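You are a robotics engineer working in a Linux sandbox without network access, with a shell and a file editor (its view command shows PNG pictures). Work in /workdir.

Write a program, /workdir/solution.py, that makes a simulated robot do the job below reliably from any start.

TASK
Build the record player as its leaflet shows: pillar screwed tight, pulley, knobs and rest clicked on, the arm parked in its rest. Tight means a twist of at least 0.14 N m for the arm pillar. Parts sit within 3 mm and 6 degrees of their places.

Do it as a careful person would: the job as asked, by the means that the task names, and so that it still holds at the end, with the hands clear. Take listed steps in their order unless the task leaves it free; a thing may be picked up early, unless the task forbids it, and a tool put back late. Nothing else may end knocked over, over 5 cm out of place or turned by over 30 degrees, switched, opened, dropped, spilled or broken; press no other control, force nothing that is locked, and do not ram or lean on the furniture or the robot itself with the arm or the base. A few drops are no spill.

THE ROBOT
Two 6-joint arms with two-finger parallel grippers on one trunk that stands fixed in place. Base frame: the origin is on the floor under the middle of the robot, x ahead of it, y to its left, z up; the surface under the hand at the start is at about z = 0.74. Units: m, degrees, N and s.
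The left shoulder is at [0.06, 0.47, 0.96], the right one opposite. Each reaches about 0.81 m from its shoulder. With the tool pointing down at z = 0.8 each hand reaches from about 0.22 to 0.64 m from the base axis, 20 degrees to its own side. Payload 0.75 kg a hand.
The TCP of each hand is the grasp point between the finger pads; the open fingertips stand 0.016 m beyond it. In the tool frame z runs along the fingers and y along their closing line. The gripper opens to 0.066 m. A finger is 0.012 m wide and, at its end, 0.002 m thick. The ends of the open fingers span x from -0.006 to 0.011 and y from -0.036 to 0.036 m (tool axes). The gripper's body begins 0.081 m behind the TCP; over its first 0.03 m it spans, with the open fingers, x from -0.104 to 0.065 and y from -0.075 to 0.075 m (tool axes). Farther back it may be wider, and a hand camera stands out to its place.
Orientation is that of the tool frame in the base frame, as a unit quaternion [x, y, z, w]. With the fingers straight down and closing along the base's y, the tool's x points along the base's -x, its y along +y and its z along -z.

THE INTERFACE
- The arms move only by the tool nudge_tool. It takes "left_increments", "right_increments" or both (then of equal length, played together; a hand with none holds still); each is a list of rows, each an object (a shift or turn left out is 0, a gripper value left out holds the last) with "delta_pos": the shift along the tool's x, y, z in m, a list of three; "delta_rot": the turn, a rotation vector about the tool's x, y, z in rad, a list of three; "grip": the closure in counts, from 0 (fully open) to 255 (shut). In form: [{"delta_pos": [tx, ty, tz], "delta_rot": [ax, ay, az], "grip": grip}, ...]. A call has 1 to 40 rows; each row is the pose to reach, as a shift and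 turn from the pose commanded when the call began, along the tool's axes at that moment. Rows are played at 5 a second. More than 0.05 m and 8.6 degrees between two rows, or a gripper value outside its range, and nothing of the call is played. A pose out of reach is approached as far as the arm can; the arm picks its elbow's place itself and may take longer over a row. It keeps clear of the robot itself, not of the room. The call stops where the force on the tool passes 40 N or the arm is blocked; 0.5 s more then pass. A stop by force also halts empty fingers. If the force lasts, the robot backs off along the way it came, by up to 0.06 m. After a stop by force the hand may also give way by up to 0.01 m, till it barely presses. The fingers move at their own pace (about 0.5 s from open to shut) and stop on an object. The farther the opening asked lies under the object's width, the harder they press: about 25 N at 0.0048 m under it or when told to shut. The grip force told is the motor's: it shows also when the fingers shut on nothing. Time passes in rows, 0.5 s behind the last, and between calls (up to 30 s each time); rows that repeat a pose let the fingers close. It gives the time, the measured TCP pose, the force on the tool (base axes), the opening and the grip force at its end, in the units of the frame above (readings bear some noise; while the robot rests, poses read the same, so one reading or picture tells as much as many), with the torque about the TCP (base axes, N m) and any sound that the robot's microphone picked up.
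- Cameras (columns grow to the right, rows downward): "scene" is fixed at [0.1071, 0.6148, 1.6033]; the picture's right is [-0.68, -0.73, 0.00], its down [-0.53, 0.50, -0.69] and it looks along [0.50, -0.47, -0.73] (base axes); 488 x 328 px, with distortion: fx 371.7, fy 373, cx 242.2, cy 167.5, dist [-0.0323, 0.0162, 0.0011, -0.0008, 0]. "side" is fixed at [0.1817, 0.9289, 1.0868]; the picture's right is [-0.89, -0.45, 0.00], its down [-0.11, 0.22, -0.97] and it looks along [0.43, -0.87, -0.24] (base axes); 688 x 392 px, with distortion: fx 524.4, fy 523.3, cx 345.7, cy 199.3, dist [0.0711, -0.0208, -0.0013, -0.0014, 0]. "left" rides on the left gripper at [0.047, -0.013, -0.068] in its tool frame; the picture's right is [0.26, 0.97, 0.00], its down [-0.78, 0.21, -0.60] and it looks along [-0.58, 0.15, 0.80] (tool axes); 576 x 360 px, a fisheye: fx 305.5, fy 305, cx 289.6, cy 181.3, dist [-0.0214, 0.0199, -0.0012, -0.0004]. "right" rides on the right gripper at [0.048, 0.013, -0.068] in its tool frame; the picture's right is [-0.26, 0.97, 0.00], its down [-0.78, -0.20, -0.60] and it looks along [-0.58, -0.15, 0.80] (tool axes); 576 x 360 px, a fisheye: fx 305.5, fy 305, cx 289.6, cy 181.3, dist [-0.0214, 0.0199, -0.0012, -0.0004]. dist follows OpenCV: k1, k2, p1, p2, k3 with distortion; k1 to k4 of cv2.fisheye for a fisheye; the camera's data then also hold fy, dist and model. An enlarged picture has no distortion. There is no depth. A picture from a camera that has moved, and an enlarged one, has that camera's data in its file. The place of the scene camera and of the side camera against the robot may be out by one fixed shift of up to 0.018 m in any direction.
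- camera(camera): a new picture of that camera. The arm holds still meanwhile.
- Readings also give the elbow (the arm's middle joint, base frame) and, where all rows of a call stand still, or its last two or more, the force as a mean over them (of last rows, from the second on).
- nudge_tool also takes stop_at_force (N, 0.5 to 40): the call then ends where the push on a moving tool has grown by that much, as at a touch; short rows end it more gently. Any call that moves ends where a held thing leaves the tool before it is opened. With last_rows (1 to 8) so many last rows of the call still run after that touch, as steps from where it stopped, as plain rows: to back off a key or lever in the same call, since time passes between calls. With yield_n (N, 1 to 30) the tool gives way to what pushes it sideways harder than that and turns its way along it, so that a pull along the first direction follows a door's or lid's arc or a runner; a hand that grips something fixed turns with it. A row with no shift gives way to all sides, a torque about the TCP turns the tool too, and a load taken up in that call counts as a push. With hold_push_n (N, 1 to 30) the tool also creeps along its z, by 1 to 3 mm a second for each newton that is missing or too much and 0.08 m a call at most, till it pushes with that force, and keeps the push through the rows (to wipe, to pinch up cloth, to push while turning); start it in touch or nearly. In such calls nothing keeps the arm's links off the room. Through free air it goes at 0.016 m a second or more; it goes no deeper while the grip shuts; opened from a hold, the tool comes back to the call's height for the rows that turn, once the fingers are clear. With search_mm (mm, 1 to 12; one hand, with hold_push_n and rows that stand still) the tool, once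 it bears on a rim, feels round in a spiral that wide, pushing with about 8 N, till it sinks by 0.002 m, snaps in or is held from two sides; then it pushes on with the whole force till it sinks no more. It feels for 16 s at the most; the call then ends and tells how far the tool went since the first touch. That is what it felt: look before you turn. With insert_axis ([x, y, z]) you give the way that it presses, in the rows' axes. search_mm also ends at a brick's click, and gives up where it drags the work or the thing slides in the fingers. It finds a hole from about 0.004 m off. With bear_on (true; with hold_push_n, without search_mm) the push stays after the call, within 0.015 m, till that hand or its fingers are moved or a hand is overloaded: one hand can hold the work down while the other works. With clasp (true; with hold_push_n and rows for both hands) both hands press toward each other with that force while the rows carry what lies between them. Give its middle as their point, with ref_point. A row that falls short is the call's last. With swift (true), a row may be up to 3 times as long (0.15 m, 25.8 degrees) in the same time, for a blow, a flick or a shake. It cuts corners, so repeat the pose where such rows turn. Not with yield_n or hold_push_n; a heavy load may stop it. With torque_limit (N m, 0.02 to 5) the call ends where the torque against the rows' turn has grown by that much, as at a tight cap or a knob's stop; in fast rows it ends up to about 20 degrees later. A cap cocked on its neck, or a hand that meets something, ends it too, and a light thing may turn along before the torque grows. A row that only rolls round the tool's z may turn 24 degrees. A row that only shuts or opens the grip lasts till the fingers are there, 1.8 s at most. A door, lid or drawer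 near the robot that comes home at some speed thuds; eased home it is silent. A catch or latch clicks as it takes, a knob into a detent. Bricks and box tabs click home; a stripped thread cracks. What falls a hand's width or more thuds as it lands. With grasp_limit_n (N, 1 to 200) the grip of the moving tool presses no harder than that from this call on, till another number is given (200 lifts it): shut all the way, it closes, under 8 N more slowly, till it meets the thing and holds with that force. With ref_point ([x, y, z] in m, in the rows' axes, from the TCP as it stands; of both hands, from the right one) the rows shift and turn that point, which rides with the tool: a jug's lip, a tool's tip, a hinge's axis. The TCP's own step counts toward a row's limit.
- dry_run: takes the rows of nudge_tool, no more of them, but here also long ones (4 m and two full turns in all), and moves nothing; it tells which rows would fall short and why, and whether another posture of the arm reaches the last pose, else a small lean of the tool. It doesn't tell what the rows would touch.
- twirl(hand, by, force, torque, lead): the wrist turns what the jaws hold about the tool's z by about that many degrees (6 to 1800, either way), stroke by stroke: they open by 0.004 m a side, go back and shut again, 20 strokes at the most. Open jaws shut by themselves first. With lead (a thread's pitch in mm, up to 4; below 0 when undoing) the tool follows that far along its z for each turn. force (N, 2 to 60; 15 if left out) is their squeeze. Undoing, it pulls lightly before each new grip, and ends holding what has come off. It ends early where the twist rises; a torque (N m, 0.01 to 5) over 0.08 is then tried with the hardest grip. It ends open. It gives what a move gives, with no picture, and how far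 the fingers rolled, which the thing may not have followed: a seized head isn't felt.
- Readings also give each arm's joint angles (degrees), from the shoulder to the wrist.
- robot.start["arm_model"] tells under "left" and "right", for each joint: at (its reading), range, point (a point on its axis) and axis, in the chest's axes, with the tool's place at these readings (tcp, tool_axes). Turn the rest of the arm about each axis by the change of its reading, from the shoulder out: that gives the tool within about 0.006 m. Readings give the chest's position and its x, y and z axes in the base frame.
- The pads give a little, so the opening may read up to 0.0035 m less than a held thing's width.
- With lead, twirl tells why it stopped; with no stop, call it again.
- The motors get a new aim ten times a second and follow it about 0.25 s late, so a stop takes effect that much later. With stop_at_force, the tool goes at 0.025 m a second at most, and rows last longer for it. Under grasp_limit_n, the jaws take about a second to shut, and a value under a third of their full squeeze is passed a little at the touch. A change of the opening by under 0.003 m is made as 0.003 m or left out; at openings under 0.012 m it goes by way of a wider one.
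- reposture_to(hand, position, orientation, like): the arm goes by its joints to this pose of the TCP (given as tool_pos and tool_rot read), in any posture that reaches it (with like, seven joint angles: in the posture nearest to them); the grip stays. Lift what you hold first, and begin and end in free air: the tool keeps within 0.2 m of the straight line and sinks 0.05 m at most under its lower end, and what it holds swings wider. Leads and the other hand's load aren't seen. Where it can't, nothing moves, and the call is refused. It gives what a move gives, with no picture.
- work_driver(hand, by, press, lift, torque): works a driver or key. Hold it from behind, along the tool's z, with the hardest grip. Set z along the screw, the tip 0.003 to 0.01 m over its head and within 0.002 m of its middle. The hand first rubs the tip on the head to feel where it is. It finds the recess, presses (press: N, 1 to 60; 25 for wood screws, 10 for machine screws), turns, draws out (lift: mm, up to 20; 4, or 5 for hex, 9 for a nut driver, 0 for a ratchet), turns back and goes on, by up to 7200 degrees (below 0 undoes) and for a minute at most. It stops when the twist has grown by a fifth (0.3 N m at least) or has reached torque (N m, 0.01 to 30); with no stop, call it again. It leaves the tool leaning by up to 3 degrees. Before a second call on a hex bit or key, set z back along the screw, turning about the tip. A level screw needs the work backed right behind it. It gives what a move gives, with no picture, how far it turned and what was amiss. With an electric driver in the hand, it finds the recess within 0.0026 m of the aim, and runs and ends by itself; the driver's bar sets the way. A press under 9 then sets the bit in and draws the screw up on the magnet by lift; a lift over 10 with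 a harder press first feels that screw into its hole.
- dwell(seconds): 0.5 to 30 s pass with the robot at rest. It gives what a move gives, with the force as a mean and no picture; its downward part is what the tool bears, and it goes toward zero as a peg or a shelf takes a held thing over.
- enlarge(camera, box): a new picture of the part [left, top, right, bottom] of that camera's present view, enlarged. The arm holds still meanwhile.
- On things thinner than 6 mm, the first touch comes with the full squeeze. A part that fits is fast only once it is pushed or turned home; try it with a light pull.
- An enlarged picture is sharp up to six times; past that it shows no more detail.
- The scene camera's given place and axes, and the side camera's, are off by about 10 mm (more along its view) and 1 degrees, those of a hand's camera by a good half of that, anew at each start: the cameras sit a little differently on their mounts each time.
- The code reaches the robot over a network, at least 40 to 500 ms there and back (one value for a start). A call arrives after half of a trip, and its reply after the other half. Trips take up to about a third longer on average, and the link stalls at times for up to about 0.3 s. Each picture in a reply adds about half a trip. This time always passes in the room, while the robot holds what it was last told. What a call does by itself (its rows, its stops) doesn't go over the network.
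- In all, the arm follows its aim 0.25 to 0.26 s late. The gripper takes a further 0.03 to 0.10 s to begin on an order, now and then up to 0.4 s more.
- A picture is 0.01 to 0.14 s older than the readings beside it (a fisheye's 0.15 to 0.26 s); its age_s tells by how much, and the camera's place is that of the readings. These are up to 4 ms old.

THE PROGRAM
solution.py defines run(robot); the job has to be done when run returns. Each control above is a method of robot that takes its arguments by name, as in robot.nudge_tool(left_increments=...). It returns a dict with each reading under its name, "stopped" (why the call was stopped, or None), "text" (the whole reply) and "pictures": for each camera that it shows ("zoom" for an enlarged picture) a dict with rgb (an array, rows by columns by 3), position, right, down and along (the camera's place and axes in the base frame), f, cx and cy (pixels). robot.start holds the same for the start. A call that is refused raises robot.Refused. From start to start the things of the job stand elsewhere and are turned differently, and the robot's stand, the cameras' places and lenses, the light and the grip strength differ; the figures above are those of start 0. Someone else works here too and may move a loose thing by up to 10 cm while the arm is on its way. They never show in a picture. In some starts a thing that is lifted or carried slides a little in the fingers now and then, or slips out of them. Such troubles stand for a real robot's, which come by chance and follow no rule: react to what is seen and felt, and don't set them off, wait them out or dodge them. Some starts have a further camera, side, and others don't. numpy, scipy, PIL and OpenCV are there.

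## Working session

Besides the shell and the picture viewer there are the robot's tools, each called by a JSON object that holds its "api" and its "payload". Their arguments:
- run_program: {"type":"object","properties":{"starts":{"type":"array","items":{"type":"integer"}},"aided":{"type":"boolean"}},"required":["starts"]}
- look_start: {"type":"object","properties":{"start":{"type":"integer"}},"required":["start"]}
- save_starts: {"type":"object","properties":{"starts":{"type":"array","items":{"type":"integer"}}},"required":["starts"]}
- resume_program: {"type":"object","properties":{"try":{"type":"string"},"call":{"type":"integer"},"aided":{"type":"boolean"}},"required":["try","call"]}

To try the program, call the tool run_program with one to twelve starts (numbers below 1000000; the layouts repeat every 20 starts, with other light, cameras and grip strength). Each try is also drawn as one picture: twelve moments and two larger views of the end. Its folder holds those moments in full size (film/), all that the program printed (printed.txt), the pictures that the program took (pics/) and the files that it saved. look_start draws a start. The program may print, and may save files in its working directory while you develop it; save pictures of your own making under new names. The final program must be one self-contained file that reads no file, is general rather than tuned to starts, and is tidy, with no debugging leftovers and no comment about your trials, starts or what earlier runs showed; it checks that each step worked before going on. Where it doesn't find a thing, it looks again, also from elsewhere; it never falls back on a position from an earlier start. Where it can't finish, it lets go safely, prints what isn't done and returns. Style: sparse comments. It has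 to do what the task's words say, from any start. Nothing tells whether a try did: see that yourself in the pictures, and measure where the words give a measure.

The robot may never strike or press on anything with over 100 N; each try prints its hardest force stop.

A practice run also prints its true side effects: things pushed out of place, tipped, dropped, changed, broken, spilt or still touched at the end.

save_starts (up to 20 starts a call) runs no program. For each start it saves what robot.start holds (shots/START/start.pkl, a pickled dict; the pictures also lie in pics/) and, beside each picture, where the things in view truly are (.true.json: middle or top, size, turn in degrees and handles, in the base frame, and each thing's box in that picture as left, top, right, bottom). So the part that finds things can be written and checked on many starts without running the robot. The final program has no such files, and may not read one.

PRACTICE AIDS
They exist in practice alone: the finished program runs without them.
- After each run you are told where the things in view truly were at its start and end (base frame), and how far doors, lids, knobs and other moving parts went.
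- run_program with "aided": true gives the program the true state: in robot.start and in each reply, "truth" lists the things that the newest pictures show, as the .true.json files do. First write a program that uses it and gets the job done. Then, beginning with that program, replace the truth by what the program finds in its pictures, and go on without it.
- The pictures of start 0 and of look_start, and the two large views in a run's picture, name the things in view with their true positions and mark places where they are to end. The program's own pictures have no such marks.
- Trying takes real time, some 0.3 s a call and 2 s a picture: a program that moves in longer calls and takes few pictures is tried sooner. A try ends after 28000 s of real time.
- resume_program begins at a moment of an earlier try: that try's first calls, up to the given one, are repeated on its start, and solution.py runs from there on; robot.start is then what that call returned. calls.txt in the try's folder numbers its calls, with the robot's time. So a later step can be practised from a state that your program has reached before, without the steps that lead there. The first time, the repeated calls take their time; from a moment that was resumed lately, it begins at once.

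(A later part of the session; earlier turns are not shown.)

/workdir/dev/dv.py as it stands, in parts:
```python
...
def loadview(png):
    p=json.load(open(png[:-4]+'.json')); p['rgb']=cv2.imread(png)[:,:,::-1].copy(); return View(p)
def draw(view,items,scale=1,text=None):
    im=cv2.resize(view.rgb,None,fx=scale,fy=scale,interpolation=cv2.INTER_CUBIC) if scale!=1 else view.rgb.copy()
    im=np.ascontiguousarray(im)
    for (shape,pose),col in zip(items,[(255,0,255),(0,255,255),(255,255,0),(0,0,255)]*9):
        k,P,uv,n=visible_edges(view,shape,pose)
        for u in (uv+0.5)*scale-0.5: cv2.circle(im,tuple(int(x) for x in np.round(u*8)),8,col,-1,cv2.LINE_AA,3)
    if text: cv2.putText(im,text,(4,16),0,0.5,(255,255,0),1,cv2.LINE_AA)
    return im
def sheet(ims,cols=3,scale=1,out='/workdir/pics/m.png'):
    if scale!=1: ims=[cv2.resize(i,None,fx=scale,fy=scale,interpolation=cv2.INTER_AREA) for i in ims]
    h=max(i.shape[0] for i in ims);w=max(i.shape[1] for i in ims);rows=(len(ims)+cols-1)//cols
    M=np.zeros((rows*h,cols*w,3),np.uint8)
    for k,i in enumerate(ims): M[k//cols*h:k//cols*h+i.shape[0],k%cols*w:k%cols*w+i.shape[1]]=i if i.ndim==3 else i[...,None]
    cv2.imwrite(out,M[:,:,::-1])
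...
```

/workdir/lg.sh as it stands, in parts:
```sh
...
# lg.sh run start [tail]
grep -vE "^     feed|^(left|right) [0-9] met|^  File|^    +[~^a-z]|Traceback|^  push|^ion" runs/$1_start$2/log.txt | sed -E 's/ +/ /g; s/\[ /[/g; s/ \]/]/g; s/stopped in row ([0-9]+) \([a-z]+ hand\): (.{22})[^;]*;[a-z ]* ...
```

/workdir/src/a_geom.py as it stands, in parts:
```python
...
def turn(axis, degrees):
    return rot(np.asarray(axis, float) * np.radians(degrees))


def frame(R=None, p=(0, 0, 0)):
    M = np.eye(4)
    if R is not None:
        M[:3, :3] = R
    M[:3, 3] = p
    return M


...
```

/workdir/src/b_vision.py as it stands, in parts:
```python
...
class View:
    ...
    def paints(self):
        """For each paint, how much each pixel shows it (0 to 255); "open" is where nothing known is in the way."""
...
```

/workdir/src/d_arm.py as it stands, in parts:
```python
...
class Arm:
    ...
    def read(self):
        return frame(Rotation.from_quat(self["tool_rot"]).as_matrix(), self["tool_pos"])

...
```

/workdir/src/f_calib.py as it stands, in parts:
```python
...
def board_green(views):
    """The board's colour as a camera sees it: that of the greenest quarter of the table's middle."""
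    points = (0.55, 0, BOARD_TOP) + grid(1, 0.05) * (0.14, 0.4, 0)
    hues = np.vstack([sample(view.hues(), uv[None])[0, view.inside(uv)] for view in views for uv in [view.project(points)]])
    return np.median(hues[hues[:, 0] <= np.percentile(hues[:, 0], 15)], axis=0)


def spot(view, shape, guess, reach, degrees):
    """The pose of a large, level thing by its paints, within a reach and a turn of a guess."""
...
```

{"api": "run_program", "payload": {"starts": [40,47,59], "aided": true}}

```text
start 40: the program ran to its end; ended at 113 s after 45 calls; force stops 0; side effects: none; picture: runs/020_start40/film.png
truly, at the start (base frame, m): player plinth middle [0.576, 0.053, 0.779], turned -174.0 degrees; idler wheel middle [0.507, 0.289, 0.755], turned 61.0 degrees; turntable platter middle [0.64, 0.3, 0.77], turned -90.0 degrees; tone arm middle [0.643, -0.248, 0.764], turned 100.0 degrees; balance weight middle [0.615, -0.31, 0.762], turned -90.0 degrees; pickup head middle [0.421, -0.281, 0.759], turned -164.0 degrees; motor pulley middle [0.452, 0.328, 0.757], turned 115.0 degrees; arm pillar middle [0.665, -0.347, 0.766], turned 151.0 degrees; arm rest middle [0.643, -0.398, 0.755], turned -90.0 degrees; control knob middle [0.462, 0.385, 0.758], turned -155.0 degrees; control knob middle [0.503, 0.463, 0.758], turned 14.0 degrees
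truly, at the end (base frame, m): player plinth middle [0.576, 0.053, 0.779], turned -174.0 degrees; idler wheel middle [0.507, 0.289, 0.755], turned 61.0 degrees; turntable platter middle [0.64, 0.3, 0.77], turned -90.0 degrees; tone arm middle [0.643, -0.248, 0.764], turned 100.0 degrees; balance weight middle [0.615, -0.31, 0.762], turned -90.0 degrees; pickup head middle [0.421, -0.281, 0.759], turned -164.0 degrees; motor pulley middle [0.452, 0.328, 0.757], turned 115.0 degrees; arm pillar middle [0.665, -0.347, 0.766], turned 151.0 degrees; arm rest middle [0.643, -0.398, 0.755], turned -90.0 degrees; control knob middle [0.462, 0.385, 0.758], turned -155.0 degrees; control knob middle [0.503, 0.463, 0.758], turned 14.0 degrees; green work board middle [0.585, 0.04, 0.754], turned -90.0 degrees; record player kit leaflet middle [0.853, 0.32, 0.873], turned -90.0 degrees

start 47: the program ran to its end; ended at 106 s after 45 calls; force stops 0; side effects: none; picture: runs/020_start47/film.png
truly, at the start (base frame, m): player plinth middle [0.544, -0.012, 0.779], turned -164.0 degrees; idler wheel middle [0.394, 0.395, 0.755], turned -154.0 degrees; turntable platter middle [0.572, 0.234, 0.77], turned -73.0 degrees; tone arm middle [0.624, -0.284, 0.764], turned -98.0 degrees; balance weight middle [0.565, -0.36, 0.762], turned -90.0 degrees; pickup head middle [0.647, -0.386, 0.759], turned -83.0 degrees; motor pulley middle [0.362, 0.079, 0.746], turned -90.0 degrees; arm pillar middle [0.494, -0.305, 0.766], turned 123.0 degrees; arm rest middle [0.385, -0.278, 0.757], turned 96.0 degrees; control knob middle [0.418, 0.282, 0.758], turned 18.0 degrees; control knob middle [0.358, 0.182, 0.753], turned 16.0 degrees; green work board middle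 [0.535, -0.01, 0.754], turned -90.0 degrees
truly, at the end (base frame, m): player plinth middle [0.544, -0.012, 0.779], turned -164.0 degrees; idler wheel middle [0.394, 0.395, 0.755], turned -154.0 degrees; turntable platter middle [0.572, 0.234, 0.77], turned -73.0 degrees; tone arm middle [0.624, -0.284, 0.764], turned -98.0 degrees; balance weight middle [0.565, -0.36, 0.762], turned -90.0 degrees; pickup head middle [0.647, -0.386, 0.759], turned -83.0 degrees; motor pulley middle [0.362, 0.079, 0.746], turned -90.0 degrees; arm pillar middle [0.494, -0.305, 0.766], turned 123.0 degrees; arm rest middle [0.385, -0.278, 0.757], turned 96.0 degrees; control knob middle [0.418, 0.282, 0.758], turned 18.0 degrees; control knob middle [0.358, 0.182, 0.753], turned 16.0 degrees; green work board middle [0.535, -0.01, 0.754], turned -90.0 degrees

start 59: the program ran to its end; ended at 187 s after 67 calls; force stops 0; side effects: none; picture: runs/020_start59/film.png
truly, at the start (base frame, m): player plinth middle [0.454, -0.078, 0.778], turned -177.0 degrees; idler wheel middle [0.585, 0.381, 0.755], turned -152.0 degrees; turntable platter middle [0.59, 0.25, 0.77], turned -90.0 degrees; tone arm middle [0.676, -0.38, 0.756], turned 130.0 degrees; balance weight middle [0.565, -0.36, 0.762], turned -90.0 degrees; pickup head middle [0.468, -0.242, 0.759], turned -87.0 degrees; motor pulley middle [0.376, 0.17, 0.757], turned -108.0 degrees; arm pillar middle [0.323, -0.23, 0.752], turned 106.0 degrees; arm rest middle [0.51, -0.235, 0.757], turned 86.0 degrees; control knob middle [0.454, 0.408, 0.758], turned -70.0 degrees; control knob middle [0.421, 0.291, 0.758], turned 59.0 degrees; green work board middle [0.535, -0.01, 0.754], turned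 -90.0 degrees
truly, at the end (base frame, m): player plinth middle [0.454, -0.078, 0.778], turned -177.0 degrees; idler wheel middle [0.585, 0.381, 0.755], turned -152.0 degrees; turntable platter middle [0.59, 0.25, 0.77], turned -90.0 degrees; tone arm middle [0.676, -0.38, 0.756], turned 130.0 degrees; balance weight middle [0.565, -0.36, 0.762], turned -90.0 degrees; pickup head middle [0.468, -0.242, 0.759], turned -87.0 degrees; motor pulley middle [0.376, 0.17, 0.757], turned -108.0 degrees; arm pillar middle [0.323, -0.23, 0.752], turned 106.0 degrees; arm rest middle [0.51, -0.235, 0.757], turned 86.0 degrees; control knob middle [0.454, 0.408, 0.758], turned -70.0 degrees; control knob middle [0.421, 0.291, 0.758], turned 59.0 degrees
```

```bash
cd /workdir; for s in 40 47 59; do echo "=== $s"; cut -c1-230 runs/020_start$s/log.txt | sed -E 's/np.float[0-9]+//g; s/ +/ /g' | grep -v "^ found" | tail -n 22; done
```

```text
=== 40
find plinth met 0.67 [-8. 28.6 -3.9] [ 2.5 5.1 -179.4] 0
left 2 met 0.72 [3.1 4.7 0.7] [ 0.1 -0.2 -0.4]
left 3 met 0.70 [-0.3 -0.5 1.6] [-0.4 0.2 0.1]
left 4 met 0.68 [ 1. 1.7 -0.5] [-0.1 -0.3 -0.2]
left 5 met 0.70 [-0.3 1. -0.8] [ 0. -0.1 -0.1]
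left 6 met 0.64 [-0.6 -0.3 -0.5] [0.2 0.1 0. ]
find plinth met 0.69 [-17.6 -13.3 2.6] [2. 3.2 1. ] 1
right 2 met 0.68 [-1.4 -0.8 0.9] [-0.1 0.3 -0. ]
right 3 met 0.69 [-0.5 -2. 0.2] [-0. -0.1 0.2]
right 4 met 0.70 [-0.5 -0. 0.5] [ 0.3 0.4 -0.3]
right 5 met 0.70 [1.5 0.3 1.5] [ 0.5 0.3 -0.3]
right 6 met 0.68 [-0.2 0.4 0.2] [ 0.1 0.1 -0.1]
plinth [579.2 48.6 796.5] [ 0.5 -0.1 -174.5] board [588.9 36.9 750.5] [ 0. -0. -90.7] [array([ 1.2, -0.5, -0. , -4.3, -0.9, 2.9]), array([-1.8, -0.5, -0.1, 3.6, 1.9, -0.7])]
t 77.7 cpu 17.463566414
brown [('tter', (0.77), 2), ('tter', (0.65), 1)]
red [('head', (0.85), 2), ('head', (0.83), 1), ('heel', (0.76), 2), ('heel', (0.61), 1), ('heel', (0.58), 2)]
brass [('ight', (0.82), 2), ('knob', (0.78), 2), ('lley', (0.77), 2), ('knob', (0.76), 2), ('knob', (0.65), 2), ('lley', (0.63), 2), ('lley', (0.61), 2), ('ight
black [('llar', (0.76), 2), ('rest', (0.63), 2), ('rest', (0.63), 2), ('llar', (0.54), 2), ('rest', (0.46), 1), ('rest', (0.45), 2), ('llar', (0.45), 1), ('llar
pale [(' arm', (0.77), 2), (' arm', (0.66), 1), (' arm', (0.54), 2), (' arm', (0.53), 1)]
== CK surveyed call 45 t 113 cpu 55
ERR plinth [-2.7 4.7 4.5] [ 0.1 0.3 -0.5] board [0.7 1.3] missing [] [('tter', 1), ('head', 6), ('heel', 1), ('ight', 5), ('knob', 2), ('lley', 5), ('knob', 3), ('llar', 5), ('rest', 5), (' arm', 4)]
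=== 47
find plinth met 0.76 [ 5.9 -9.8 -2. ] [ 1.9 -7. -174.7] 0
right 2 met 0.74 [-1.4 1.6 0.2] [ 0.1 0.3 -0. ]
right 3 met 0.80 [-0.2 0.7 0.8] [ 0.1 0.3 -0.1]
right 4 met 0.77 [ 0.8 0.9 -0.5] [ 0.1 0.1 -0. ]
right 5 met 0.77 [-0.1 0.1 -0.2] [-0.2 0.1 -0. ]
right 6 met 0.73 [-0.1 0. 0.5] [ 0.1 -0.1 -0. ]
find plinth met 0.78 [ 8.6 23.8 10.6] [ 2.5 -1.1 -3.1] 1
left 2 met 0.75 [-1.9 2. 2.2] [-0.2 0.5 0.4]
left 3 met 0.81 [-2.5 1.6 1.3] [ 0.1 0.2 -0.1]
left 4 met 0.75 [ 1.3 -0.5 0.3] [-0. -0.2 -0.2]
left 5 met 0.80 [ 0.1 -0.1 -0.4] [ 0. -0.1 -0.1]
left 6 met 0.74 [-0.6 -0. -0.5] [0.3 0.2 0.1]
plinth [541.9 -5.9 790.5] [ -0.7 -0.1 -163.5] board [531. -8.4 749.5] [ -0. 0. -89.9] [array([-0.3, 0.8, -0.4, 2.9, 2.1, -2.7]), array([-0.7, 0. , -0.1, 3.8, -0.6, 3.5])]
t 72.2 cpu 17.054468505
brown [('tter', (0.86), 2)]
red [('head', (0.87), 2), ('heel', (0.85), 2), ('heel', (0.54), 2), ('head', (0.44), 1), ('heel', (0.44), 1), ('head', (0.41), 2)]
brass [('knob', (0.85), 2), ('ight', (0.85), 2), ('lley', (0.84), 2), ('knob', (0.73), 2), ('ight', (0.67), 2), ('knob', (0.64), 2), ('lley', (0.62), 2), ('ight
black [('rest', (0.82), 2), ('rest', (0.69), 1), ('llar', (0.63), 2), ('llar', (0.62), 1), ('llar', (0.59), 1), ('rest', (0.58), 2), ('llar', (0.53), 2), ('rest
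pale [(' arm', (0.79), 2), (' arm', (0.66), 2), (' arm', (0.65), 2), (' arm', (0.62), 2), (' arm', (0.48), 1)]
== CK surveyed call 45 t 105 cpu 57
ERR plinth [ 0.3 -6.4 -1.5] [ 0. -0.5 0.5] board [-1.9 -4.5] missing [] [('tter', 2), ('head', 3), ('heel', 6), ('knob', 3), ('ight', 2), ('lley', 3), ('knob', 3), ('rest', 3), ('llar', 7), (' arm', 3)]
=== 59
right 2 met 0.75 [ 1.2 -4.3 -0.8] [-0.8 -0.4 0.4]
right 3 met 0.80 [ 2.5 -1.8 0.6] [0.1 0.2 0. ]
right 4 met 0.80 [0.3 1.2 0.6] [ 0.1 0.1 -0.1]
right 5 met 0.80 [ 0.5 -0. 0.3] [-0.1 -0.1 -0. ]
right 6 met 0.79 [-0.4 0.2 -0.5] [ 0.1 0. -0.1]
find plinth met 0.78 [ 9. -3.6 -1.3] [-0.5 0.3 -1.7] 1
left 2 met 0.76 [-1.3 -0.9 0.8] [0.2 0.1 0.1]
left 3 met 0.80 [-1.1 1.1 -0.1] [0.1 0. 0.1]
left 4 met 0.74 [-1.2 0.9 -0.6] [ 0. -0. -0.1]
left 5 met 0.81 [ 0. 0.6 -0.4] [ 0.1 0.1 -0. ]
left 6 met 0.75 [-1. 0.2 -1.2] [0.4 0.2 0.1]
plinth [456.9 -76.6 792.4] [ 1.4 -0.1 -177.1] board [ 539.4 -220.6 749.8] [ -0. 0. -89.6] [array([-0.2, 0.2, -0.6, 0.7, 0.3, -2.7]), array([ 0.6, -0.1, -0. , -1. , -1.3, -3.5])]
t 75.9 cpu 16.590982017
brown [('tter', (0.82), 2)]
red [('head', (0.88), 2), ('heel', (0.73), 1), ('head', (0.47), 1), ('heel', (0.47), 2)]
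brass [('ight', (0.89), 2), ('lley', (0.85), 2), ('knob', (0.79), 1), ('knob', (0.62), 2), ('ight', (0.6), 1), ('lley', (0.57), 2), ('lley', (0.57), 1), ('ight'
black [('rest', (0.84), 2), ('llar', (0.67), 2), ('llar', (0.58), 1), ('llar', (0.53), 2), ('rest', (0.49), 2), ('rest', (0.45), 1), ('rest', (0.45), 1), ('rest
pale [(' arm', (0.79), 2), (' arm', (0.6), 1), (' arm', (0.52), 1), (' arm', (0.43), 1)]
brass [('knob', (0.43), 1)]
brass [('knob', (0.43), 1)]
== CK surveyed call 67 t 187 cpu 48
ERR plinth [-3. -1.2 0.4] [ 0.1 0.9 -0.1] board [ 1.5 -212. ] missing ['knob'] [('tter', 2), ('head', 1), ('heel', 14), ('ight', 1), ('lley', 0), ('knob', 5), ('rest', 1), ('llar', 2), (' arm', 1)]
```

```bash
cd /workdir; ls runs/020_start59/pics | head -12; cat > /tmp/a.py <<'E'
exec(open('/workdir/dev/exp.py').read())
f=sorted(glob.glob('/workdir/runs/020_start59/pics/*scene*.png'))[-1]; print(f)
v=loadview(f); v.green=board_green([v]); print(v.green)
B=spot(v,BOARD_SLAB,frame(turn(EZ,-90),(0.55,0,BOARD_TOP)),0.25,10); print(B[:3,3])
P=v.paints(); cm=np.dstack([P['pale']//2+P['wood']//3+P['cream']//2,P['pale']//2+P['green']//2+P['cream']//2,P['pale']//2+P['black']//2])
sheet([draw(v,[(BOARD_RIM,B)]),cm],2,1)
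E
python /tmp/a.py
```

```text
000_left.json
000_left.png
000_right.json
000_right.png
000_scene.json
000_scene.png
000_side.json
000_side.png
004_scene.json
004_scene.png
006_zoom.json
006_zoom.png
/workdir/runs/020_start59/pics/004_scene.png
[-0.298 -0.219  4.906]
[ 0.52  -0.238  0.75 ]
```

View /workdir/pics/m.png

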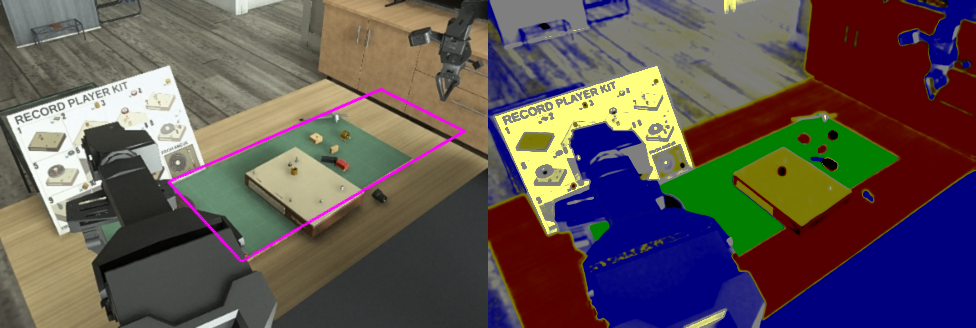

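```bash
cd /workdir && wc -l src/* dev/* && cat src/a_geom.py src/b_vision.py
```

```text
     87 src/a_geom.py
    363 src/b_vision.py
    175 src/c_shapes.py
    253 src/d_arm.py
    113 src/e_room.py
     70 src/f_calib.py
    114 src/g_parts.py
    137 src/h_bench.py
    201 src/i_eyes.py
     68 src/j_hands.py
    177 src/k_fit.py
      0 dev/__pycache__
      0 dev/b1.pkl
     29 dev/b1.py
     19 dev/b2.py
    116 dev/base0.py
     16 dev/c1.py
      9 dev/c2.py
     76 dev/dv.py
      4 dev/ed.py
     41 dev/exp.py
     19 dev/f1.py
      0 dev/f2.pkl
     47 dev/f2.py
     16 dev/f3.py
    133 dev/k1.pkl
     29 dev/k1.py
     30 dev/k2.py
     15 dev/k3.py
     25 dev/kcal.py
     58 dev/lab.py
     10 dev/m1.py
     15 dev/m2.py
     12 dev/m3.pkl
     10 dev/m3.py
    219 dev/m4.pkl
     19 dev/m4.py
     30 dev/m5.py
    221 dev/m6.pkl
     24 dev/m6.py
     28 dev/p1.py
     14 dev/plm.py
      1 dev/plpar.pkl
      0 dev/plpar2.pkl
     83 dev/pm.py
     16 dev/pm_arm.pkl
      2 dev/pm_arm2.pkl
     18 dev/pm_head.pkl
      0 dev/pm_idler.pkl
      1 dev/pm_knob.pkl
     10 dev/pm_pillar.pkl
      0 dev/pm_platter.pkl
      4 dev/pm_pulley.pkl
     13 dev/pm_rest.pkl
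      8 dev/pm_weight.pkl
      7 dev/s1.py
     10 dev/s2.py
     11 dev/s3.py
      5 dev/s4.py
     24 dev/s5.py
      9 dev/s6.py
      9 dev/s7.py
     16 dev/s8.py
     12 dev/t1.py
     22 dev/top.py
      8 dev/tx.py
   3331 totalwc: dev/__pycache__: Is a directory
```

```bash
cd /workdir && cat src/c_shapes.py src/d_arm.py
```

```text
ALONG_Y = frame(turn(EX, -90))
MOTOR, IDLER_PIN, BEARING = (-71.0, 20.8), (-71.0, 46.6), (-39.8, 5.0)
KNOB_SHAFTS, STUD, PEG = [(-104.8, -75.8), (30.1, -75.8)], (80.3, 55.0), (80.3, -22.1)


def at(x, y, z=0):
    return frame(None, (x, y, z))


def rim(x, y, pitch):
    s = Shape(pitch)
    s.outline([(-x, y, 0), (x, y, 0), (x, -y, 0), (-x, -y, 0)])
    return s


def plinth_shape():
    s = Shape(0.9).add(rim(122, 92, 2.7), np.eye(4))

    def pin(place, r, foot, top, chamfer):
        s.lathe([(r, foot), (r, top - chamfer), (r - chamfer, top)], "pale", at(*place))

    s.block((-125, 125), (-95, 95), (-39, -1.5), "brown", edges=False)
    s.block((-122, 122), (-92, 92), (-1.5, 0), "cream", edges=False)
    s.lathe([(4.9, 0), (4.9, 1.9)], "black", at(*MOTOR))
    s.lathe([(6, 0), (6, 1.9)], "pale", at(*IDLER_PIN))
    s.lathe([(8.2, 0), (8.2, 3.45), (8.2, 16.3)], "brass", at(*BEARING))
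    s.ring(6.3, 16.3, at(*BEARING))
    pin(MOTOR, 2, 1.9, 12.3, 0.7)
    pin(IDLER_PIN, 3, 1.9, 16.3, 0.8)
    for shaft in KNOB_SHAFTS:
        pin(shaft, 3, 0, 10.6, 0.8)
    pin(STUD, 4, 0, 10.2, 1)
    s.block((-2.55, 2.55), (-2.55, 2.55), (0, 8), "pale", at(*PEG))
    return s


def board_shape():
    """The green board with its holders: a block, a bar, a peg and two rails."""
    s = Shape(1.5)
    s.block((-430, 430), (-165, 165), (-10, 0), "green", edges=False)
    for x, y, a, b, height in ((270, 76, 15, 15, 14), (270, 0, 14, 3.6, 19), (191, -30, 2.6, 2.6, 6), (338, 31, 2, 12, 3), (362, 31, 2, 12, 3)):
        s.block((x - a, x + a), (y - b, y + b), (0, height), "wood")
    return s


def box_shape(x, y, z, paint=None):
    s = Shape()
    s.block(x, y, z, paint, edges=False)
    return s


def bored(s, r, height, top=None):
    s.ring(r, 0, facing=-1)
    s.ring(top or r, height, facing=1)
    return s


def pulley_shape():
    s = Shape(0.8)
    s.lathe([(6.5, 0), (6.92, 0.4), (6.92, 13.6), (6.5, 14)], "brass", rings=(1, 2))
    return bored(s, 3.02, 14)


def idler_shape():
    s = Shape(1.2)
    s.lathe([(17, 0.2), (17.75, 0.9), (17.75, 10.1), (17, 10.8)], "red", rings=(1, 2))
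    s.lathe([(13.4, 0), (13.4, 0.2)], "pale", rings=(0,))
    s.lathe([(13.4, 10.8), (13.4, 11)], "pale", rings=(1,))
    return bored(s, 4.2, 11)


def knob_shape():
    s = Shape(1)
    s.lathe([(11, 0), (11, 10)], "pale")
    s.lathe([(10.95, 10), (10.95, 14.9), (9.45, 16.5)], "brass", rings=(1, 2))
    s.ring(4.2, 0, facing=-1)
    return s


def platter_shape():
    s = Shape(4)
    s.lathe([(75.5, 0), (75.5, 21.2)], "pale")
    s.lathe([(72, 21.2), (72, 22.1)], "brown", rings=(1,))
    s.lathe([(19.1, 22.1), (19.1, 36.9), (16, 40.1)], "pale", pitch=1.5)
    return s


def pillar_shape():
    s = Shape(1)
    s.lathe([(13.5, 0), (13.5, 13.4)], "black")
    s.lathe([(11.05, 13.4), (11.05, 17.9), (11.05, 32)], "black", rings=(1, 2))
    return bored(s, 4.4, 32, 5.4)


def rest_shape():
    s = Shape(1)
    s.block((-6.75, 6.75), (-6.75, 6.75), (0, 8.9), "black")
    s.block((-6.75, 6.75), (-6.75, 6.75), (8.9, 36.8), "black")
    for side in (1, -1):
        s.block((side * 5.6, side * 6.9), (-7.2, 7.2), (36.8, 46), "black", edges=False)
        s.outline([(side * 6.8, y, z) for y, z in ((-7.2, 36.8), (7.2, 36.8), (7.2, 46), (-7.2, 46))])
    s.ring(3.3, 0, facing=-1)
    return s


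def tone_arm_shape():
    s = Shape(1.5)
    axis = shifted(ALONG_Y, (0, 0, 9.2))
    s.lathe([(11, 0), (11, 18), (10.2, 18.8)], "pale", rings=(0, 1))
    s.lathe([(2.8, -12.2), (3.75, -11.2), (3.75, 0)], "pale", rings=(1, 2))
    s.lathe([(4, -106.4), (4, -10)], "pale", axis, (0,))
    s.lathe([(4, 10), (4, 38.6), (3, 39.6)], "pale", axis, (1,))
    s.block((-2.7, 2.7), (-119.4, -106.4), (6.5, 11.9), "black", pitch=1)
    return s


def weight_shape():
    s = Shape(1)
    s.lathe([(11.2, 0), (11.65, 0.4), (11.65, 17.6), (11.2, 18)], "brass", rings=(1, 2))
    return bored(s, 5.4, 18)


def head_shape():
    s = Shape(1)
    s.block((-8.9, 8.9), (-32, 0), (-7.15, 6.35), "red")
    s.block((-7.5, 7.5), (-29.2, -5.4), (-11.6, -7.15), "brass")
    s.outline([(-3.2, 0, -3.2), (3.2, 0, -3.2), (3.2, 0, 3.2), (-3.2, 0, 3.2)])
    for x in (-5, 5):
        s.ring(1.5, 6.75, at(x, -22.6), facing=1)
    return s


def finger_point(side, width, x, z, outer=False):
    return x, side * (width / MM / 2 + (1.75 + 0.425 * (16 - z) if outer else 0.096 * (16 - z))), z


def finger_edges(width):
    s = Shape(1.2)
    for side in (1, -1):
        def p(*where):
            return finger_point(side, width, *where)
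        s.line(p(8.6, 16), p(-1.4, 16), pitch=0.8)
        s.line(p(8.6, 16), p(16.2, -24))
        s.line(p(-1.4, 16), p(-19, -34))
        s.line(p(8.6, 16, True), p(15.4, -20, True))
        s.line(p(2.4, -1.6), p(7, -25.6), pitch=2)
        s.line(p(2.4, -1.6), p(-8.2, -31.6), pitch=2)
    return s


def finger_solids(width):
    """Each finger as its tapering end and its root."""
    solids = []
    for side in (1, -1):
        tip = [finger_point(side, width, x, 16, outer) for x in (8.6, -1.4) for outer in (False, True)]
        knee = [finger_point(side, width, x, -28, outer) for x in (17, -17) for outer in (False, True)]
        root = [(x, side * (width / MM / 2 + y), z) for x, z in ((26, -42), (26, -58), (-27, -56), (20, -81), (-20, -81)) for y in (5, 24)]
        solids += [Solid(np.array(tip + knee) * MM), Solid(np.array(knee + root) * MM)]
    return solids


def finger_cloud(width):
    """Points on the two fingers' ends, close enough together to catch a pin."""
    points = [finger_point(side, width, x, z, outer) for side in (1, -1) for z in (16, 12, 8, 4, 0, -5, -10, -16) for outer in (False, True)
              for x in np.linspace(-1.4 - 0.353 * (16 - z), 8.6 + 0.19 * (16 - z), 4)]
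    return np.array(points) * MM


def body_cloud(width):
    """Coarser points on the rest of the hand: finger roots, rail, cameras and wrist."""
    half = width / MM / 2
    roots = [(x, side * (half + y), z) for side in (1, -1) for z, xs, ys in ((-26, (-16, 0, 16), (4, 19)), (-40, (-21, 2, 25), (5, 23)), (-57, (-27, 0, 26), (7, 24))) for x in xs for y in ys]
    boxes = [((-20, 0, 20), np.linspace(-75, 75, 11), (-81, -105)), ((38, 52, 66), (-25, -12, 0, 12, 25), (-72, -96)),
             ((-104, -85, -66, -45), (-30, -15, 0, 15, 30), (-95,)), ((-104,), (-30, 0, 30), (-115, -135)), ((-35, 0, 35), (-30, 0, 30), (-140, -180, -220))]
    return np.array(roots + [p for box in boxes for p in itertools.product(*box)], float) * MM
UPPER_ARM, FOREARM, HAND, ELBOW_SET = 0.30589, 0.29993, 0.19982, 11.31
FULL_OPENING = 0.066
TIP = np.array([3.6, 0, 16]) * MM
STIFFNESS = np.array([75, 310, 300, 48, 80, 20])
WIDE = (118, 0, 458, 310)
OPEN_HAND = np.vstack([finger_cloud(FULL_OPENING), body_cloud(FULL_OPENING)])
DOWN = np.diag([-1.0, 1.0, -1.0])


def spin(axis, degrees):
    """Rotations about a base axis (1 for y, 2 for z), for any array of angles."""
    c, s = np.cos(np.radians(degrees)), np.sin(np.radians(degrees))
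    i, j = (2, 0) if axis == 1 else (0, 1)
    R = np.zeros(np.shape(degrees) + (3, 3))
    R[..., axis, axis], R[..., i, i], R[..., j, j], R[..., i, j], R[..., j, i] = 1, c, c, -s, s
    return R


def tool_pose(shoulder, q):
    q = np.asarray(q, float)
    waist = spin(2, q[..., 0])
    forearm = waist @ spin(1, q[..., 1] + q[..., 2])
    M = np.zeros(q.shape[:-1] + (4, 4))
    M[..., :3, :3] = forearm @ spin(2, q[..., 3]) @ spin(1, q[..., 4]) @ spin(2, q[..., 5])
    M[..., :3, 3] = shoulder + UPPER_ARM * (waist @ spin(1, q[..., 1] + ELBOW_SET))[..., 2] + FOREARM * forearm[..., 2] + HAND * M[..., :3, 2]
    M[..., 3, 3] = 1
    return M


def joint_angles(shoulder, M):
    """The joint angles with the elbow up and the forearm rolled least, and the wrist's distance from the shoulder."""
    w = M[..., :3, 3] - HAND * M[..., :3, 2] - shoulder
    d = norm(w, axis=-1)
    waist = np.degrees(np.arctan2(w[..., 1], w[..., 0]))
    slope = np.degrees(np.arccos(w[..., 2] / d))
    upper, fore = (slope + sign * np.degrees(np.arccos(np.clip((a * a + d * d - b * b) / (2 * a * d), -1, 1)))
                   for sign, a, b in ((-1, UPPER_ARM, FOREARM), (1, FOREARM, UPPER_ARM)))
    Q = np.swapaxes(spin(2, waist) @ spin(1, fore), -1, -2) @ M[..., :3, :3]
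    s = np.where(Q[..., 0, 2] < 0, -1, 1)
    wrist = np.degrees([np.arctan2(s * Q[..., 1, 2], s * Q[..., 0, 2]), s * np.arccos(np.clip(Q[..., 2, 2], -1, 1)), np.arctan2(s * Q[..., 2, 1], -s * Q[..., 2, 0])])
    return np.stack([waist, upper - ELBOW_SET, fore - upper + ELBOW_SET, *wrist], -1), d


def jacobian(shoulder, q, point):
    """How a point of the tool shifts and the tool turns for each radian of each joint."""
    here, there = tool_pose(shoulder, q), tool_pose(shoulder, q + np.degrees(1e-6) * np.eye(6))
    return np.array([np.r_[apply(M, point) - apply(here, point), rotvec(M[:3, :3] @ here[:3, :3].T)] for M in there]).T / 1e-6


def backlash(q):
    """How far each joint's command may stray before friction lets it follow, in degrees."""
    return np.array([0.1, 0.5 + 0.011 * np.clip(q[1], 0, 45), 0.24, 0.1, 0.15, 0.1])


def straight(A, B, stride=0.03, degrees=7.0):
    distance, turned = apart(A, B)
    n = int(max(1, np.ceil(distance / stride), np.ceil(turned / degrees)))
    r = rotvec(A[:3, :3].T @ B[:3, :3])
    return [frame(A[:3, :3] @ rot(r * i / n), A[:3, 3] + (B[:3, 3] - A[:3, 3]) * i / n) for i in range(1, n + 1)]


class Arm:
    """One arm with its camera. Poses are true ones: the joints' offsets and the camera's seat are taken out."""

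    def __init__(self, robot, side, readings):
        self.robot, self.side, self.readings = robot, side, readings
        self.sign = 1 if side == "left" else -1
        self.shoulder = np.array([0.06, 0.47 * self.sign, 0.96])
        self.lens = View(robot.start["pictures"][side])
        self.offsets = np.zeros(6)
        self.seat_error = np.zeros(6)
        self.seats = [inv(self.read()) @ self.lens.told]
        self.command, self.slack, self.sag = self.read(), np.zeros(6), np.zeros(6)
        self.heard, self.green = "", None
        self.load, self.held, self.pinch = None, None, FULL_OPENING

    def __getitem__(self, key):
        return np.array(self.readings[f"{self.side}_{key}"])

    def read(self):
        return frame(Rotation.from_quat(self["tool_rot"]).as_matrix(), self["tool_pos"])

    def angles(self, read):
        return joint_angles(self.shoulder, read)[0]

    def correction(self, read, offsets=None):
        q = self.angles(read)
        return tool_pose(self.shoulder, q + (self.offsets if offsets is None else offsets)) @ inv(tool_pose(self.shoulder, q))

    def true(self, read):
        return self.correction(read) @ read

    def as_read(self, pose):
        return self.correction(pose, -self.offsets) @ pose

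    @property
    def pose(self):
        return self.true(self.read())

    @property
    def aim(self):
        return self.true(self.command)

    @property
    def mount(self):
        seats = np.array(self.seats)
        return step(frame(Rotation.from_matrix(seats[:, :3, :3]).mean().as_matrix(), seats[:, :3, 3].mean(0)), self.seat_error)

    def cloud(self):
        """Points on the hand and what it holds."""
        if self.load is None:
            return OPEN_HAND
        return np.vstack([finger_cloud(self.pinch), body_cloud(self.pinch), apply(self.held, self.load.part.cloud)])

    def joints(self, poses):
        q, stretch = joint_angles(self.shoulder, poses)
        return q - self.offsets, stretch

    def strain(self, poses):
        """A cost for how near its limits the arm is at these poses; infinite beyond them."""
        q, stretch = self.joints(poses)
        room = np.stack([(0.6 - stretch) / 0.025, (stretch - 0.17) / 0.05, (67 - q[..., 1]) / 8, (75 - np.abs(q[..., 3])) / 25,
                         (121 - q[..., 4]) / 10, (q[..., 4] - 12) / 12, (166 - np.abs(q[..., 5])) / 15, (100 - np.abs(q[..., 0])) / 10])
        return np.where((room > 0).all(0), ((1 - room.clip(0, 1)) ** 2).sum(0), np.inf)

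    def call(self, control, **options):
        reply = getattr(self.robot, control)(**options)
        self.readings.update(reply)
        self.heard += " ".join(line for line in reply["text"].splitlines() if line.startswith("heard"))
        return reply

    def play(self, commands, grip=None, **options):
        """Run rows to these poses as the motors read them; tell why they stopped, if they did."""
        for i in range(0, len(commands), 40):
            moves = [inv(self.command) @ M for M in commands[i:i + 40]]
            rows = [{"delta_pos": D[:3, 3].tolist(), "delta_rot": rotvec(D[:3, :3]).tolist()} for D in moves]
            if grip is not None:
                rows[0]["grip"] = int(np.clip(round(255 * (1 - grip / FULL_OPENING)), 0, 255))
            stopped = self.call("nudge_tool", **{f"{self.side}_increments": rows}, **options)["stopped"]
            path = self.angles(np.array([self.command] + commands[i:i + 40]))
            for q, change in zip(path[1:], np.diff(path, axis=0)):
                self.slack = np.clip(self.slack + change, -backlash(q), backlash(q))
            self.command = self.read() if stopped else self.command @ moves[-1]
            if stopped:
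                return stopped
        return None

    def move(self, *poses, stride=0.03, rest=1, **options):
        commands = [self.command]
        for pose in poses:
            commands += straight(commands[-1], self.as_read(pose), stride)
        return self.play(commands[1:] + commands[-1:] * rest, **options)

    def correct(self, pose, point=TIP, within=0.3 * MM):
        """One step that takes a point of the tool to where it is at a pose, allowing for the joints' friction."""
        read, goal = self.read(), self.as_read(pose)
        scale, q = np.repeat((1 / within, 1 / 0.015), 3), self.angles(read)
        miss = scale * np.r_[apply(goal, point) - apply(read, point), rotvec(goal[:3, :3] @ read[:3, :3].T)]
        J = scale[:, None] * jacobian(self.shoulder, q, point) * np.radians(1)
        change = np.linalg.solve(J.T @ J + np.diag((0.5 + 1.5 * backlash(q)) ** 2), J.T @ miss)
        change += 0.7 * np.tanh(np.abs(change) / 0.1) ** 2 * (backlash(q) * np.sign(change) - self.slack)
        return self.play(straight(self.command, tool_pose(self.shoulder, self.angles(self.command) + change.clip(-6, 6)), 0.008, 3))

    def miss(self, pose, point=TIP):
        return apply(pose, point) - apply(self.pose, point)

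    def feed(self, pose, way, point=TIP, slow=0.0, stride=2 * MM):
        """Creep up to a pose along a way, keeping to that line, in short strides over the last slow stretch; tell whether it got there."""
        pushes = []
        for _ in range(int(slow / stride) + 14):
            left = self.miss(pose, point) @ way
            if left < 0.7 * MM and pushes:
                return True
            asked = left if left < 1.4 * stride else np.clip(0.5 * (left - slow), stride, 0.015)
            if self.correct(shifted(pose, -way * (left - asked)), point):
                return False
            pushes.append(-self["force"] @ way)
            L('     feed',mm(self.miss(pose,point)@way),'side',mm(norm(np.cross(self.miss(pose,point),way))),'F %.1f'%pushes[-1],self.robot.n) #dbg
            if left - self.miss(pose, point) @ way > 0.6 * asked and pushes[-1] < np.median(pushes) + 2:
                self.tare()
            elif pushes[-1] > max(np.median(pushes[:3]), 0) + 4:
                return False
        return False

    def tare(self):
        """Note how far the joints hang from their command in free air."""
        self.sag = (self.sag + self.angles(self.command) - self.angles(self.read()) - self.slack) / 2

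    def bearing(self, pose, way, force, point):
        """The command under which the tool, on its way through a pose, bears on something with a force at a point."""
        q = self.angles(self.as_read(pose))
        J = jacobian(self.shoulder, q, point)
        motion = np.degrees(np.linalg.solve(J, np.r_[way * 3 * MM, 0, 0, 0]))
        return tool_pose(self.shoulder, q + self.sag + 0.8 * backlash(q) * np.tanh(motion / 0.1) + np.degrees(J[:3].T @ force / STIFFNESS))

    def bear(self, pose, way, force, point=TIP, stir=0.0, **options):
        """Push along a way from a pose; with stir, feel round in circles of that width meanwhile."""
        commands = straight(self.command, self.bearing(pose, way, way * force, point), 0.005, 3)
        across = swing(EZ, way if way[2] > 0 else -way)
        for t in np.arange(1, 19) if stir else ():
            d = across @ (np.cos(t), np.sin(t), 0)
            size = min(t / 9, (18 - t) / 4, 1)
            commands.append(self.bearing(shifted(pose, d * size * stir), way + d * size, way * force + d * size * force * 0.4, point))
        return self.play(commands + commands[-1:], **options)

    def relax(self):
        return self.bear(self.pose, np.zeros(3), 0)

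    def grip(self, opening, **options):
        self.play([self.command], opening, **options)
        return float(self["width"])

    def sweep(self, A, B):
        """Poses from A to B with the joints turning evenly."""
        a, b = (self.angles(M) for M in (A, B))
        fine = tool_pose(self.shoulder, np.linspace(a, b, 41))
        lengths = np.array([apart(M, N) for M, N in zip(fine, fine[1:])]).max(0) * 40
        return list(tool_pose(self.shoulder, np.linspace(a, b, int(max(lengths / (0.028, 6.8))) + 2)[1:-1])) + [B]

    def view(self, box=None):
        if box is None:
            picture = self.robot.camera(camera=self.side)["pictures"][self.side]
        else:
            picture = self.robot.enlarge(camera=self.side, box=[int(round(b)) for b in box])["pictures"]["zoom"]
        view = View(picture)
        view.arm, view.read, view.width = self, self.read(), float(self["width"])
        self.seats.append(inv(view.read) @ view.told)
        return self.place(view)

    def place(self, view):
        """Give a picture of this hand its true pose, and the fingers as things in the way."""
        view.pose = step(self.correction(view.read) @ view.told, self.seat_error)
        view.tool = view.pose @ inv(self.mount)
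        view.blockers, view.green, view._paints = [], self.green, None
        view.block([(solid, view.tool, 0.5 * MM) for solid in finger_solids(view.width if self.load is None else self.pinch)])
        return view

    def sees(self, points, opening=FULL_OPENING, box=WIDE):
        """Which of these points, in the tool's frame, show past the fingers and the load."""
        uv, eye = self.lens.pixel(apply(inv(self.mount), points)), self.mount[:3, 3]
        seen = ((uv > box[:2]) & (uv < box[2:])).all(-1)
        solids = [(s, np.eye(4)) for s in finger_solids(opening)] + ([(s, self.held) for s in self.load.part.shape.solids] if self.load else [])
        for solid, place in solids:
            seen[seen] = ~solid.hides(apply(inv(place), eye), apply(inv(place), points[seen]), 1.5 * MM)
        return seen

    def zoom(self, point, radius):
        """An enlarged picture of what lies within a radius of a point."""
        X = apply(inv(self.pose @ self.mount), point)
        size = np.array(self.lens.rgb.shape[1::-1])
        half = np.clip(self.lens.focal[0] * np.arctan2(radius, norm(X)), size[0] / 12, size[1] / 2 - 1)
        middle = np.clip(self.lens.pixel(X), half, size - half)
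        return self.view([*(middle - half), *(middle + half)])
```

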